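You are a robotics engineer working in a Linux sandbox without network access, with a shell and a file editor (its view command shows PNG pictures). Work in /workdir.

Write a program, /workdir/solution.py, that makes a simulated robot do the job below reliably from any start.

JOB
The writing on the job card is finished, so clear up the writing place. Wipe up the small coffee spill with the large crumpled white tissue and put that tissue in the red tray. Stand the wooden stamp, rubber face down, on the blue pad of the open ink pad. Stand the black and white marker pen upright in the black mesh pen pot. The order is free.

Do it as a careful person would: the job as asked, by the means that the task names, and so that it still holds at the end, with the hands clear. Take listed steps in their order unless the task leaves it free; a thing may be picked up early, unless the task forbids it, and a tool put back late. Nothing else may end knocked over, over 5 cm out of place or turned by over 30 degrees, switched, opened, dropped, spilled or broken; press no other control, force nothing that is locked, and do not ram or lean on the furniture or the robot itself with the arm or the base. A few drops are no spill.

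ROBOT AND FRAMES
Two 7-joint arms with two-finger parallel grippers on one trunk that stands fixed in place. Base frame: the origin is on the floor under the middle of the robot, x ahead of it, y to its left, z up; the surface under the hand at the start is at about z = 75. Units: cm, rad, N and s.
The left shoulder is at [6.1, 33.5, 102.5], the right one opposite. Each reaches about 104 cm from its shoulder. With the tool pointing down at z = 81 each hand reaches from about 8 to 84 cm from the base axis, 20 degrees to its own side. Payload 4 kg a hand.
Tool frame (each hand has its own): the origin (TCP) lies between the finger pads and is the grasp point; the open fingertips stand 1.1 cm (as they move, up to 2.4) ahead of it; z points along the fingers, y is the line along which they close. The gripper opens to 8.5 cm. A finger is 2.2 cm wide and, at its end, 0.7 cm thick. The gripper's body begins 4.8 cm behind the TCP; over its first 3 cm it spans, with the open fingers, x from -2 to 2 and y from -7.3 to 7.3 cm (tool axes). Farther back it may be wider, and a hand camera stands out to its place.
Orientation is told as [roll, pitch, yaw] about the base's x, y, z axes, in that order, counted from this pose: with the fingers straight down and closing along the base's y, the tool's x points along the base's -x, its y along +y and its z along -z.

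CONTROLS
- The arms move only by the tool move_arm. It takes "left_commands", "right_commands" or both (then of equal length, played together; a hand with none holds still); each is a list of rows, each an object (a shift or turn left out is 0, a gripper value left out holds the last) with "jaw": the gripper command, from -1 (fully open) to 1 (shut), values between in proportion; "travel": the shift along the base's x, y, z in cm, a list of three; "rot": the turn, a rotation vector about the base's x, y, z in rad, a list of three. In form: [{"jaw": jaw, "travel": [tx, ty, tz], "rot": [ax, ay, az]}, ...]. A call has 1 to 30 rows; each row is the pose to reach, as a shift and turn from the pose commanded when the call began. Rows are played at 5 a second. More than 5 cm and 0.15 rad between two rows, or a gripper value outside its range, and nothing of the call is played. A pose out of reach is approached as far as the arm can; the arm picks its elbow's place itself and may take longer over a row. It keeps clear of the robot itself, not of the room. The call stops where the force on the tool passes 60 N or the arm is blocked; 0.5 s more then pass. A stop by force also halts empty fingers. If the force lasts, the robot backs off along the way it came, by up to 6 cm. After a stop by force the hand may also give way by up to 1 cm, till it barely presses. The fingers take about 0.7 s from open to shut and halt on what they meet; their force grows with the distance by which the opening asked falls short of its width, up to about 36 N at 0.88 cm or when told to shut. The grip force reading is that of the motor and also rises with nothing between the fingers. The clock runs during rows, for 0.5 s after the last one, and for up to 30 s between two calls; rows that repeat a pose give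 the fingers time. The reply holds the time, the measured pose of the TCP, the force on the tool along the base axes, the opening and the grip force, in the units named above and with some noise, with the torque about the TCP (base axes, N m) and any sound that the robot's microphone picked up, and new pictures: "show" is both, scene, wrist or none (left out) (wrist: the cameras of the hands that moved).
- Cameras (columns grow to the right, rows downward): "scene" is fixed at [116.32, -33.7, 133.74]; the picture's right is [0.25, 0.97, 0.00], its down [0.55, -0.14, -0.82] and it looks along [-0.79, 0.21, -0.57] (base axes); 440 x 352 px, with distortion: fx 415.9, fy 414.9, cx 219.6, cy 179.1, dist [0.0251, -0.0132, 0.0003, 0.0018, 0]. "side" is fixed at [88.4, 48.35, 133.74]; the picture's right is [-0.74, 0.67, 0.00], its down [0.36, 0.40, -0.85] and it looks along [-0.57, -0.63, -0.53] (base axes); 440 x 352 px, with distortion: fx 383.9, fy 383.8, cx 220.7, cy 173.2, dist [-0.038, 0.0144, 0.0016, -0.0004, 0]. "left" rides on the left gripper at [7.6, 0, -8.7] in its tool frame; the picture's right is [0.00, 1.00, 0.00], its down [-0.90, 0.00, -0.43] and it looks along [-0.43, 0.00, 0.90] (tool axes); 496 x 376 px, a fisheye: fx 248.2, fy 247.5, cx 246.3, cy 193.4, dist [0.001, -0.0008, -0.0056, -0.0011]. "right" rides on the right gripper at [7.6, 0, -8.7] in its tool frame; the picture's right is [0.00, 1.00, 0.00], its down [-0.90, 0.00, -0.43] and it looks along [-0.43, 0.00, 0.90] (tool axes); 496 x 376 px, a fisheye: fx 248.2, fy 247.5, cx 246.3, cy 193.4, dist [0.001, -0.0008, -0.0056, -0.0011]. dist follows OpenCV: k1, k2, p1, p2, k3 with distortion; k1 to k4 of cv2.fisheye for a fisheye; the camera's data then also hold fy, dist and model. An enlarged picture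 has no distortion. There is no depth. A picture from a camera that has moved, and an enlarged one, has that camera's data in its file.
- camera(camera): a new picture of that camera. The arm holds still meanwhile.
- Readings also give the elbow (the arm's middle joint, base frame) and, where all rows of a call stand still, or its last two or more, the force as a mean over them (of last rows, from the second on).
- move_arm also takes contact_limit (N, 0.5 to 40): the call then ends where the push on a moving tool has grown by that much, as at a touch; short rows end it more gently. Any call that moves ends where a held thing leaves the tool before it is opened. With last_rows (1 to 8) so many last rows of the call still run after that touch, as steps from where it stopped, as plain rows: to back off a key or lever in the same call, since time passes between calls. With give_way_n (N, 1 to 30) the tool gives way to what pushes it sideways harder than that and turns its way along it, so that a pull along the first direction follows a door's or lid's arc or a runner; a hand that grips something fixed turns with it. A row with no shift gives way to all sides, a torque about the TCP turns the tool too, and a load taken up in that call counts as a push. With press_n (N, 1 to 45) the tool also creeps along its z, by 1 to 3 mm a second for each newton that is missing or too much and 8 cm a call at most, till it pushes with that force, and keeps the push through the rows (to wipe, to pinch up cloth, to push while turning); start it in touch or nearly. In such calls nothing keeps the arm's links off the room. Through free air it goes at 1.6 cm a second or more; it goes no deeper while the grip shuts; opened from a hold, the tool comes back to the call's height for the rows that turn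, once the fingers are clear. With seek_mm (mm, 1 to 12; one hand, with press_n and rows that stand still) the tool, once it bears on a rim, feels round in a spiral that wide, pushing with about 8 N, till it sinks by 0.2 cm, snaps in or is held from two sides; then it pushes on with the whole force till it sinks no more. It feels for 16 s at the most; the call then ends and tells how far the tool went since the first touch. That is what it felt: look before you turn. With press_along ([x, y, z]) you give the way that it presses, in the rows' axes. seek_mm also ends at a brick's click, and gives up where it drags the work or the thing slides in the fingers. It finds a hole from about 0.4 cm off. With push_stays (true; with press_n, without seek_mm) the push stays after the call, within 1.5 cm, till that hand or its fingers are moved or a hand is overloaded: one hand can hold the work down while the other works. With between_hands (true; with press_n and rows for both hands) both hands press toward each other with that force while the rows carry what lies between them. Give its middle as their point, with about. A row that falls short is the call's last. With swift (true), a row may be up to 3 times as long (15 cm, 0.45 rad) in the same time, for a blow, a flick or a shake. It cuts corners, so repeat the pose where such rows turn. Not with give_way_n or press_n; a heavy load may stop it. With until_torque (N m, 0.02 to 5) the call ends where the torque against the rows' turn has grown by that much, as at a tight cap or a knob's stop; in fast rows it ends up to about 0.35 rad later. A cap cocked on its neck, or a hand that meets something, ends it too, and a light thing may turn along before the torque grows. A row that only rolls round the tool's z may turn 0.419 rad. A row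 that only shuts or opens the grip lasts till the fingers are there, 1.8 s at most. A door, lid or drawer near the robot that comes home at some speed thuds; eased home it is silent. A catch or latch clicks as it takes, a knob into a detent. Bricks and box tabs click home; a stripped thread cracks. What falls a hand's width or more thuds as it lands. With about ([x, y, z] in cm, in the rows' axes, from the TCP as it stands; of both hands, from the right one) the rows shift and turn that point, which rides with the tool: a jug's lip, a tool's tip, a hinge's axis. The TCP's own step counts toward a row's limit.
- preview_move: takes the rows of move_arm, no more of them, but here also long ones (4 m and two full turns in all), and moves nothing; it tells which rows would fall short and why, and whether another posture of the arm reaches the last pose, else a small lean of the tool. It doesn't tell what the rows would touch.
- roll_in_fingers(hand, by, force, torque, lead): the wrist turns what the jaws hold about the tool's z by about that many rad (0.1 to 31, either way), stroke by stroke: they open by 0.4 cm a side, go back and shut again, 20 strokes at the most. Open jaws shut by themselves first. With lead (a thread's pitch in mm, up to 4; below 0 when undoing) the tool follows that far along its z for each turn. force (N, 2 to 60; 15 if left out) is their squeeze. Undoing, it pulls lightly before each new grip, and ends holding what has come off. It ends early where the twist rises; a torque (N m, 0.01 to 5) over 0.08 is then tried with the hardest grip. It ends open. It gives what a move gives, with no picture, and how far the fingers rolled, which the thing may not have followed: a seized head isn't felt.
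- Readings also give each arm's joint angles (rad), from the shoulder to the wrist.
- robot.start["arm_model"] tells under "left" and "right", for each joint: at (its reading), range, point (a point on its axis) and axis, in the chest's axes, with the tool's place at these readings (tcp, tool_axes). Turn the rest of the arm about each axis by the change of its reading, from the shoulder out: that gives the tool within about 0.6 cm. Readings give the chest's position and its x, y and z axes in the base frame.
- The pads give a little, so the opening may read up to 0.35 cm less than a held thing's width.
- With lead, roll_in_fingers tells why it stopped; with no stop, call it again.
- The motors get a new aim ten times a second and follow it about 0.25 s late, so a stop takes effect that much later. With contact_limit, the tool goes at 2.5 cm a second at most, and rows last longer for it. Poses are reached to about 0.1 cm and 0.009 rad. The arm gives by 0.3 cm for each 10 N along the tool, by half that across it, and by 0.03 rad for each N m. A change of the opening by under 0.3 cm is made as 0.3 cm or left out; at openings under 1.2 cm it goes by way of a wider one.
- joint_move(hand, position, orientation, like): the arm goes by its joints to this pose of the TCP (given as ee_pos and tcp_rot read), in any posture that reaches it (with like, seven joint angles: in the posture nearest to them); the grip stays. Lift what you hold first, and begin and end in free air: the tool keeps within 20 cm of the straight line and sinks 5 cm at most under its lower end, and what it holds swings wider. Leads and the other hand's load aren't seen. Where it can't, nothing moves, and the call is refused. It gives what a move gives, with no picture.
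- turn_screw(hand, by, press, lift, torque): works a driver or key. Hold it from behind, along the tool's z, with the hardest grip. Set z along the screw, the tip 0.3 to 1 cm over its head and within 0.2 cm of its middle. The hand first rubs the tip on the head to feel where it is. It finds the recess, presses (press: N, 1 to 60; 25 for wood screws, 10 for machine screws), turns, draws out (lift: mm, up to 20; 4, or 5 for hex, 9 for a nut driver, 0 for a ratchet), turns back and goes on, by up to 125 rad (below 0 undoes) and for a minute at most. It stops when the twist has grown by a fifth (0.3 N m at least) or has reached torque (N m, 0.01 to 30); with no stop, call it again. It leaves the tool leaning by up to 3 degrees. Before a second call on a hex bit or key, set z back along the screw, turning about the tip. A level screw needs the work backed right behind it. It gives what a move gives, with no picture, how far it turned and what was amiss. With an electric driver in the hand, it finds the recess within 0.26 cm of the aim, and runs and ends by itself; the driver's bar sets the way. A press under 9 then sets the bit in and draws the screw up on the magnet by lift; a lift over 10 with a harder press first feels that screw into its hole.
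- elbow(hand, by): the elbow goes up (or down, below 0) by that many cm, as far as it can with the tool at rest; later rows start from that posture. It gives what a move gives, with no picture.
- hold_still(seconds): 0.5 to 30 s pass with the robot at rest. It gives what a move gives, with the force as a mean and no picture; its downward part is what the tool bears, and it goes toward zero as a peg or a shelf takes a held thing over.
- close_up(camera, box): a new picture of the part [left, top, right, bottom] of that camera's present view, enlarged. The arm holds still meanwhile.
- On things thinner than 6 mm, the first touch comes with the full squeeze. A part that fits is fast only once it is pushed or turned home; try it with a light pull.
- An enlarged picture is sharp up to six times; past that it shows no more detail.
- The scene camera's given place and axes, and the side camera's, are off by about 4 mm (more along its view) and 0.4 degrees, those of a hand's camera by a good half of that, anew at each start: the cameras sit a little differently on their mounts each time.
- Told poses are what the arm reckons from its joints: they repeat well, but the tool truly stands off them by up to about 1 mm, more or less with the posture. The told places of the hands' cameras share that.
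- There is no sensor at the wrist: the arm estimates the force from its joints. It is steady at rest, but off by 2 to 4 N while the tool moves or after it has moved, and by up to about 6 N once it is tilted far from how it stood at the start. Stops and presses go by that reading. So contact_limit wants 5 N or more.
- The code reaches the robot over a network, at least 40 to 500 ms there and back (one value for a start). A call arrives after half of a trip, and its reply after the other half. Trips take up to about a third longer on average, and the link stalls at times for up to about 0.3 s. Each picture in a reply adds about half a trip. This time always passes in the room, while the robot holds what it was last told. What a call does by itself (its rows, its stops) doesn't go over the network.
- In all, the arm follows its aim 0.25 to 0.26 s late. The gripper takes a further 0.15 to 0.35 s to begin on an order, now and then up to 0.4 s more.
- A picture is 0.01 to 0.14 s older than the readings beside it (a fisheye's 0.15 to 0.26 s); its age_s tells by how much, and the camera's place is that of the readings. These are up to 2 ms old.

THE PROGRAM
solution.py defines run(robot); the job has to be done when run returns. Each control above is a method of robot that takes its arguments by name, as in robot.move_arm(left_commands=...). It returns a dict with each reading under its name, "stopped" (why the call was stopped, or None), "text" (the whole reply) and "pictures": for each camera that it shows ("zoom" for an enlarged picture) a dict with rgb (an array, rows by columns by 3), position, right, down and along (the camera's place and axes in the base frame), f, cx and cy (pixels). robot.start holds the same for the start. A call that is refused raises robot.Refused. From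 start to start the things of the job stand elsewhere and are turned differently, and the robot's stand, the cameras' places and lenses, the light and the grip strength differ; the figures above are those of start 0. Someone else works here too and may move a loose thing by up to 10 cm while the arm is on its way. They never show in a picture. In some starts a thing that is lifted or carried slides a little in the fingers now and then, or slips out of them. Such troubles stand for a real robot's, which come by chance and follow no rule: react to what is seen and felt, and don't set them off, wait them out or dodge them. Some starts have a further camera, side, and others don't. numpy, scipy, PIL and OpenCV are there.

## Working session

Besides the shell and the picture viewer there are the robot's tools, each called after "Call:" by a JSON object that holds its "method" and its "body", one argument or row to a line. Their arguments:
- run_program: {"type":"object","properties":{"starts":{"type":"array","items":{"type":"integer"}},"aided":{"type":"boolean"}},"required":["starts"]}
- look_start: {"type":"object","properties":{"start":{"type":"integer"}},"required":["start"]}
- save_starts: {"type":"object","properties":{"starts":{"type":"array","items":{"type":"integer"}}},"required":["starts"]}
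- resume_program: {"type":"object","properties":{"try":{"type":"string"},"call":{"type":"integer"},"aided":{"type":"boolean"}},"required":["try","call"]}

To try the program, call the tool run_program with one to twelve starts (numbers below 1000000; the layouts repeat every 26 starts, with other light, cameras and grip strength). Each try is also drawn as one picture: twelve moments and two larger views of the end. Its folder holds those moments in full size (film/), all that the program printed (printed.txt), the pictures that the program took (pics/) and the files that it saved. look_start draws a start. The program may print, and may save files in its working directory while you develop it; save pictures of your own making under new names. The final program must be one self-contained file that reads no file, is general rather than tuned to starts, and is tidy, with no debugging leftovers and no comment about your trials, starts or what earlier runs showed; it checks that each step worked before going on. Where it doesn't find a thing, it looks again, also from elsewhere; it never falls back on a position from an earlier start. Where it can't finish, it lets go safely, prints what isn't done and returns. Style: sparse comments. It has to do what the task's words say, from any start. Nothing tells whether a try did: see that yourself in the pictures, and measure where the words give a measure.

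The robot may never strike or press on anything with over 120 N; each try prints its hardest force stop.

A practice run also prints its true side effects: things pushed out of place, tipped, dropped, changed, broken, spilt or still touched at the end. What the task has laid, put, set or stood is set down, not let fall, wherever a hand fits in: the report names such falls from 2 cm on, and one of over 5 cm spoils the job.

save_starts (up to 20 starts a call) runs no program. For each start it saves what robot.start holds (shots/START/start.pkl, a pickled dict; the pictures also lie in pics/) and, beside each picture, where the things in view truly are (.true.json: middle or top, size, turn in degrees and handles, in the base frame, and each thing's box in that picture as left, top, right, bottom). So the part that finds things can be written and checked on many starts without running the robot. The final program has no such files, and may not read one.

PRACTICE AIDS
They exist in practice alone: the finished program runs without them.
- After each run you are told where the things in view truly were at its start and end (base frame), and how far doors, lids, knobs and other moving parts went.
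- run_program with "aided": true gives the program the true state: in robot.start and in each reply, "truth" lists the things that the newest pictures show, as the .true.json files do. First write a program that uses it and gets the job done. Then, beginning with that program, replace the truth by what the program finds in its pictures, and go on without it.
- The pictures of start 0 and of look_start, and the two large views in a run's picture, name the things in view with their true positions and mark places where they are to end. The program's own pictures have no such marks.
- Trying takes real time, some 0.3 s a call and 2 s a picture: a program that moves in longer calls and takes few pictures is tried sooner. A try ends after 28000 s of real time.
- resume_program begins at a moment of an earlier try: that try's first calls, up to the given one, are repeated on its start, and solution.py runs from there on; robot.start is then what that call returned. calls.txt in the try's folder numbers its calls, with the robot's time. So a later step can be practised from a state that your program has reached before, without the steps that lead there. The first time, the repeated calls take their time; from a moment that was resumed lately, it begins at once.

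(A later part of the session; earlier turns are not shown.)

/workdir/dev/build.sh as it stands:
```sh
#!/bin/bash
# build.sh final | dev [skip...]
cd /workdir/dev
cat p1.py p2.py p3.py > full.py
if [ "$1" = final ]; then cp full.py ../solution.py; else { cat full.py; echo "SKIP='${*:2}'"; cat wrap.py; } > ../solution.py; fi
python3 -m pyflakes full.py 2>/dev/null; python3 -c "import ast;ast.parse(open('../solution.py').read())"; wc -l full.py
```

```bash
cd /workdir/dev && for d in ../runs/044_*; do echo "$(basename $d): $(grep -E "stain|in tray\?|None|stop:|TRUTH|False" $d/log.txt | grep -v "marker_first\|held \|find marker None" | sed -E 's/^\[[0-9]+\|([0-9]+)\] +/\1:/; s/\(.*//; s/\{.*//' | tr '\n' ';' | cut -c1-330)"; done; grep -h "in tray" ../runs/044_*/log.txt | sed -E 's/.*local., .([^ ]*).,.*/\1/' | uniq | tr '\n' ' '; ls ../runs/044_start49 ../runs/044_start49/film
```

```text
044_start40: 55:stain 0.68 ;63:stain 0.00 ;65:stain 0.00 ;71:in tray? True ;72:in tray? True ;
044_start41: 34:CHECK marker_is_in_pot False ;67:stain 0.43 ;75:stain 0.00 ;77:stain 0.00 ;83:in tray? True ;84:in tray? True ;
044_start42: 6:find tissue None ;55:stain 0.57 ;63:stain 0.00 ;65:stain 0.00 ;71:in tray? True ;72:in tray? True ;
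044_start43: 53:stain 0.88 ;61:stain 0.00 ;63:stain 0.00 ;69:in tray? True ;70:in tray? True ;
044_start44: 32:CHECK marker_is_in_pot False ;67:stain 1.17 ;75:stain 0.00 ;77:stain 0.00 ;83:in tray? True ;84:in tray? True ;
044_start45: 53:stain 1.04 ;61:stain 0.00 ;63:stain 0.00 ;69:in tray? True ;70:in tray? True ;
044_start46: 53:stain 3.10 ;61:stain 0.00 ;63:stain 0.00 ;69:in tray? True ;70:in tray? True ;
044_start47: 53:stain 0.00 ;61:stain 0.00 ;63:stain 0.00 ;69:in tray? True ;70:in tray? True ;
044_start48: 33:CHECK marker_is_in_pot False ;66:stain 0.28 ;74:stain 0.00 ;76:stain 0.00 ;82:in tray? True ;83:in tray? True ;
044_start49: 53:stain 0.00 ;55:stain 0.00 ;61:in tray? True ;62:in tray? True ;
(0.0,1.5,0.5) (0.1,1.8,0.5) (-0.0,0.7,0.5) (0.0,1.1,0.5) (-0.2,1.1,0.5) (-0.4,0.3,0.5) (-0.1,0.5,0.3) (0.0,0.1,0.3) (0.2,-0.8,0.4) (0.3,-0.5,0.5) (0.4,-0.9,0.5) (0.1,0.7,0.4) (0.0,0.4,0.4) (0.0,-0.6,0.8) (0.0,-0.9,0.8) (-0.6,-0.4,0.2) (-0.8,0.0,0.2) (-0.2,-0.2,1.0) (-0.2,-0.4,1.0) ../runs/044_start49:
calls.txt
film
film.png
log.pkl
log.txt
moves.txt
pics
printed.txt
solution.py

../runs/044_start49/film:
00_0s.png
01_27s.png
02_40s.png
03_54s.png
04_68s.png
05_81s.png
06_96s.png
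07_108s.png
08_122s.png
09_143s.png
10_162s.png
11_175s.png
```

```bash
cd /workdir/dev && ./build.sh final && wc -l /workdir/solution.py && grep -n "open(\|pickle\|truth\|imwrite\|wrap" /workdir/solution.py | head; ls /workdir/runs/044_start49/ /workdir/runs/044_start49/film
```

```text
1320 full.py
1320 /workdir/solution.py
35:def wrap(angle, period=2 * np.pi):
616:        self.pose = np.r_[reply[self.side + "_ee_pos"], aim[3] + wrap(yaw - aim[3]), pitch]
763:        aligned = wrap(target.yaw - np.arctan2(length[1], length[0]), np.pi) - np.pi * np.arange(3)
770:        return [(15 * abs(lean) + 4 * abs(wrap(yaw - aligned[0], np.pi)) + 0.4 * abs(yaw - self.pose[3]),
776:    return wrap(yaw) - np.array([0, 2 * np.pi])
806:            for shift in shifts for yaw in wrap(thing.yaw, np.pi) - np.pi * np.arange(3) for pitch in (0, -0.35, 0.35)]
818:    for yaw in wrap(tissue.yaw, np.pi) - np.pi * np.arange(2):
999:        tried = sum(apart(hold.pose, pose) < 2.5 and abs(wrap(hold.pose[3] - pose[3])) < 0.5 for pose in self.failed)
/workdir/runs/044_start49/:
calls.txt
film
film.png
log.pkl
log.txt
moves.txt
pics
printed.txt
solution.py

/workdir/runs/044_start49/film:
00_0s.png
01_27s.png
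02_40s.png
03_54s.png
04_68s.png
05_81s.png
06_96s.png
07_108s.png
08_122s.png
09_143s.png
10_162s.png
11_175s.png
```

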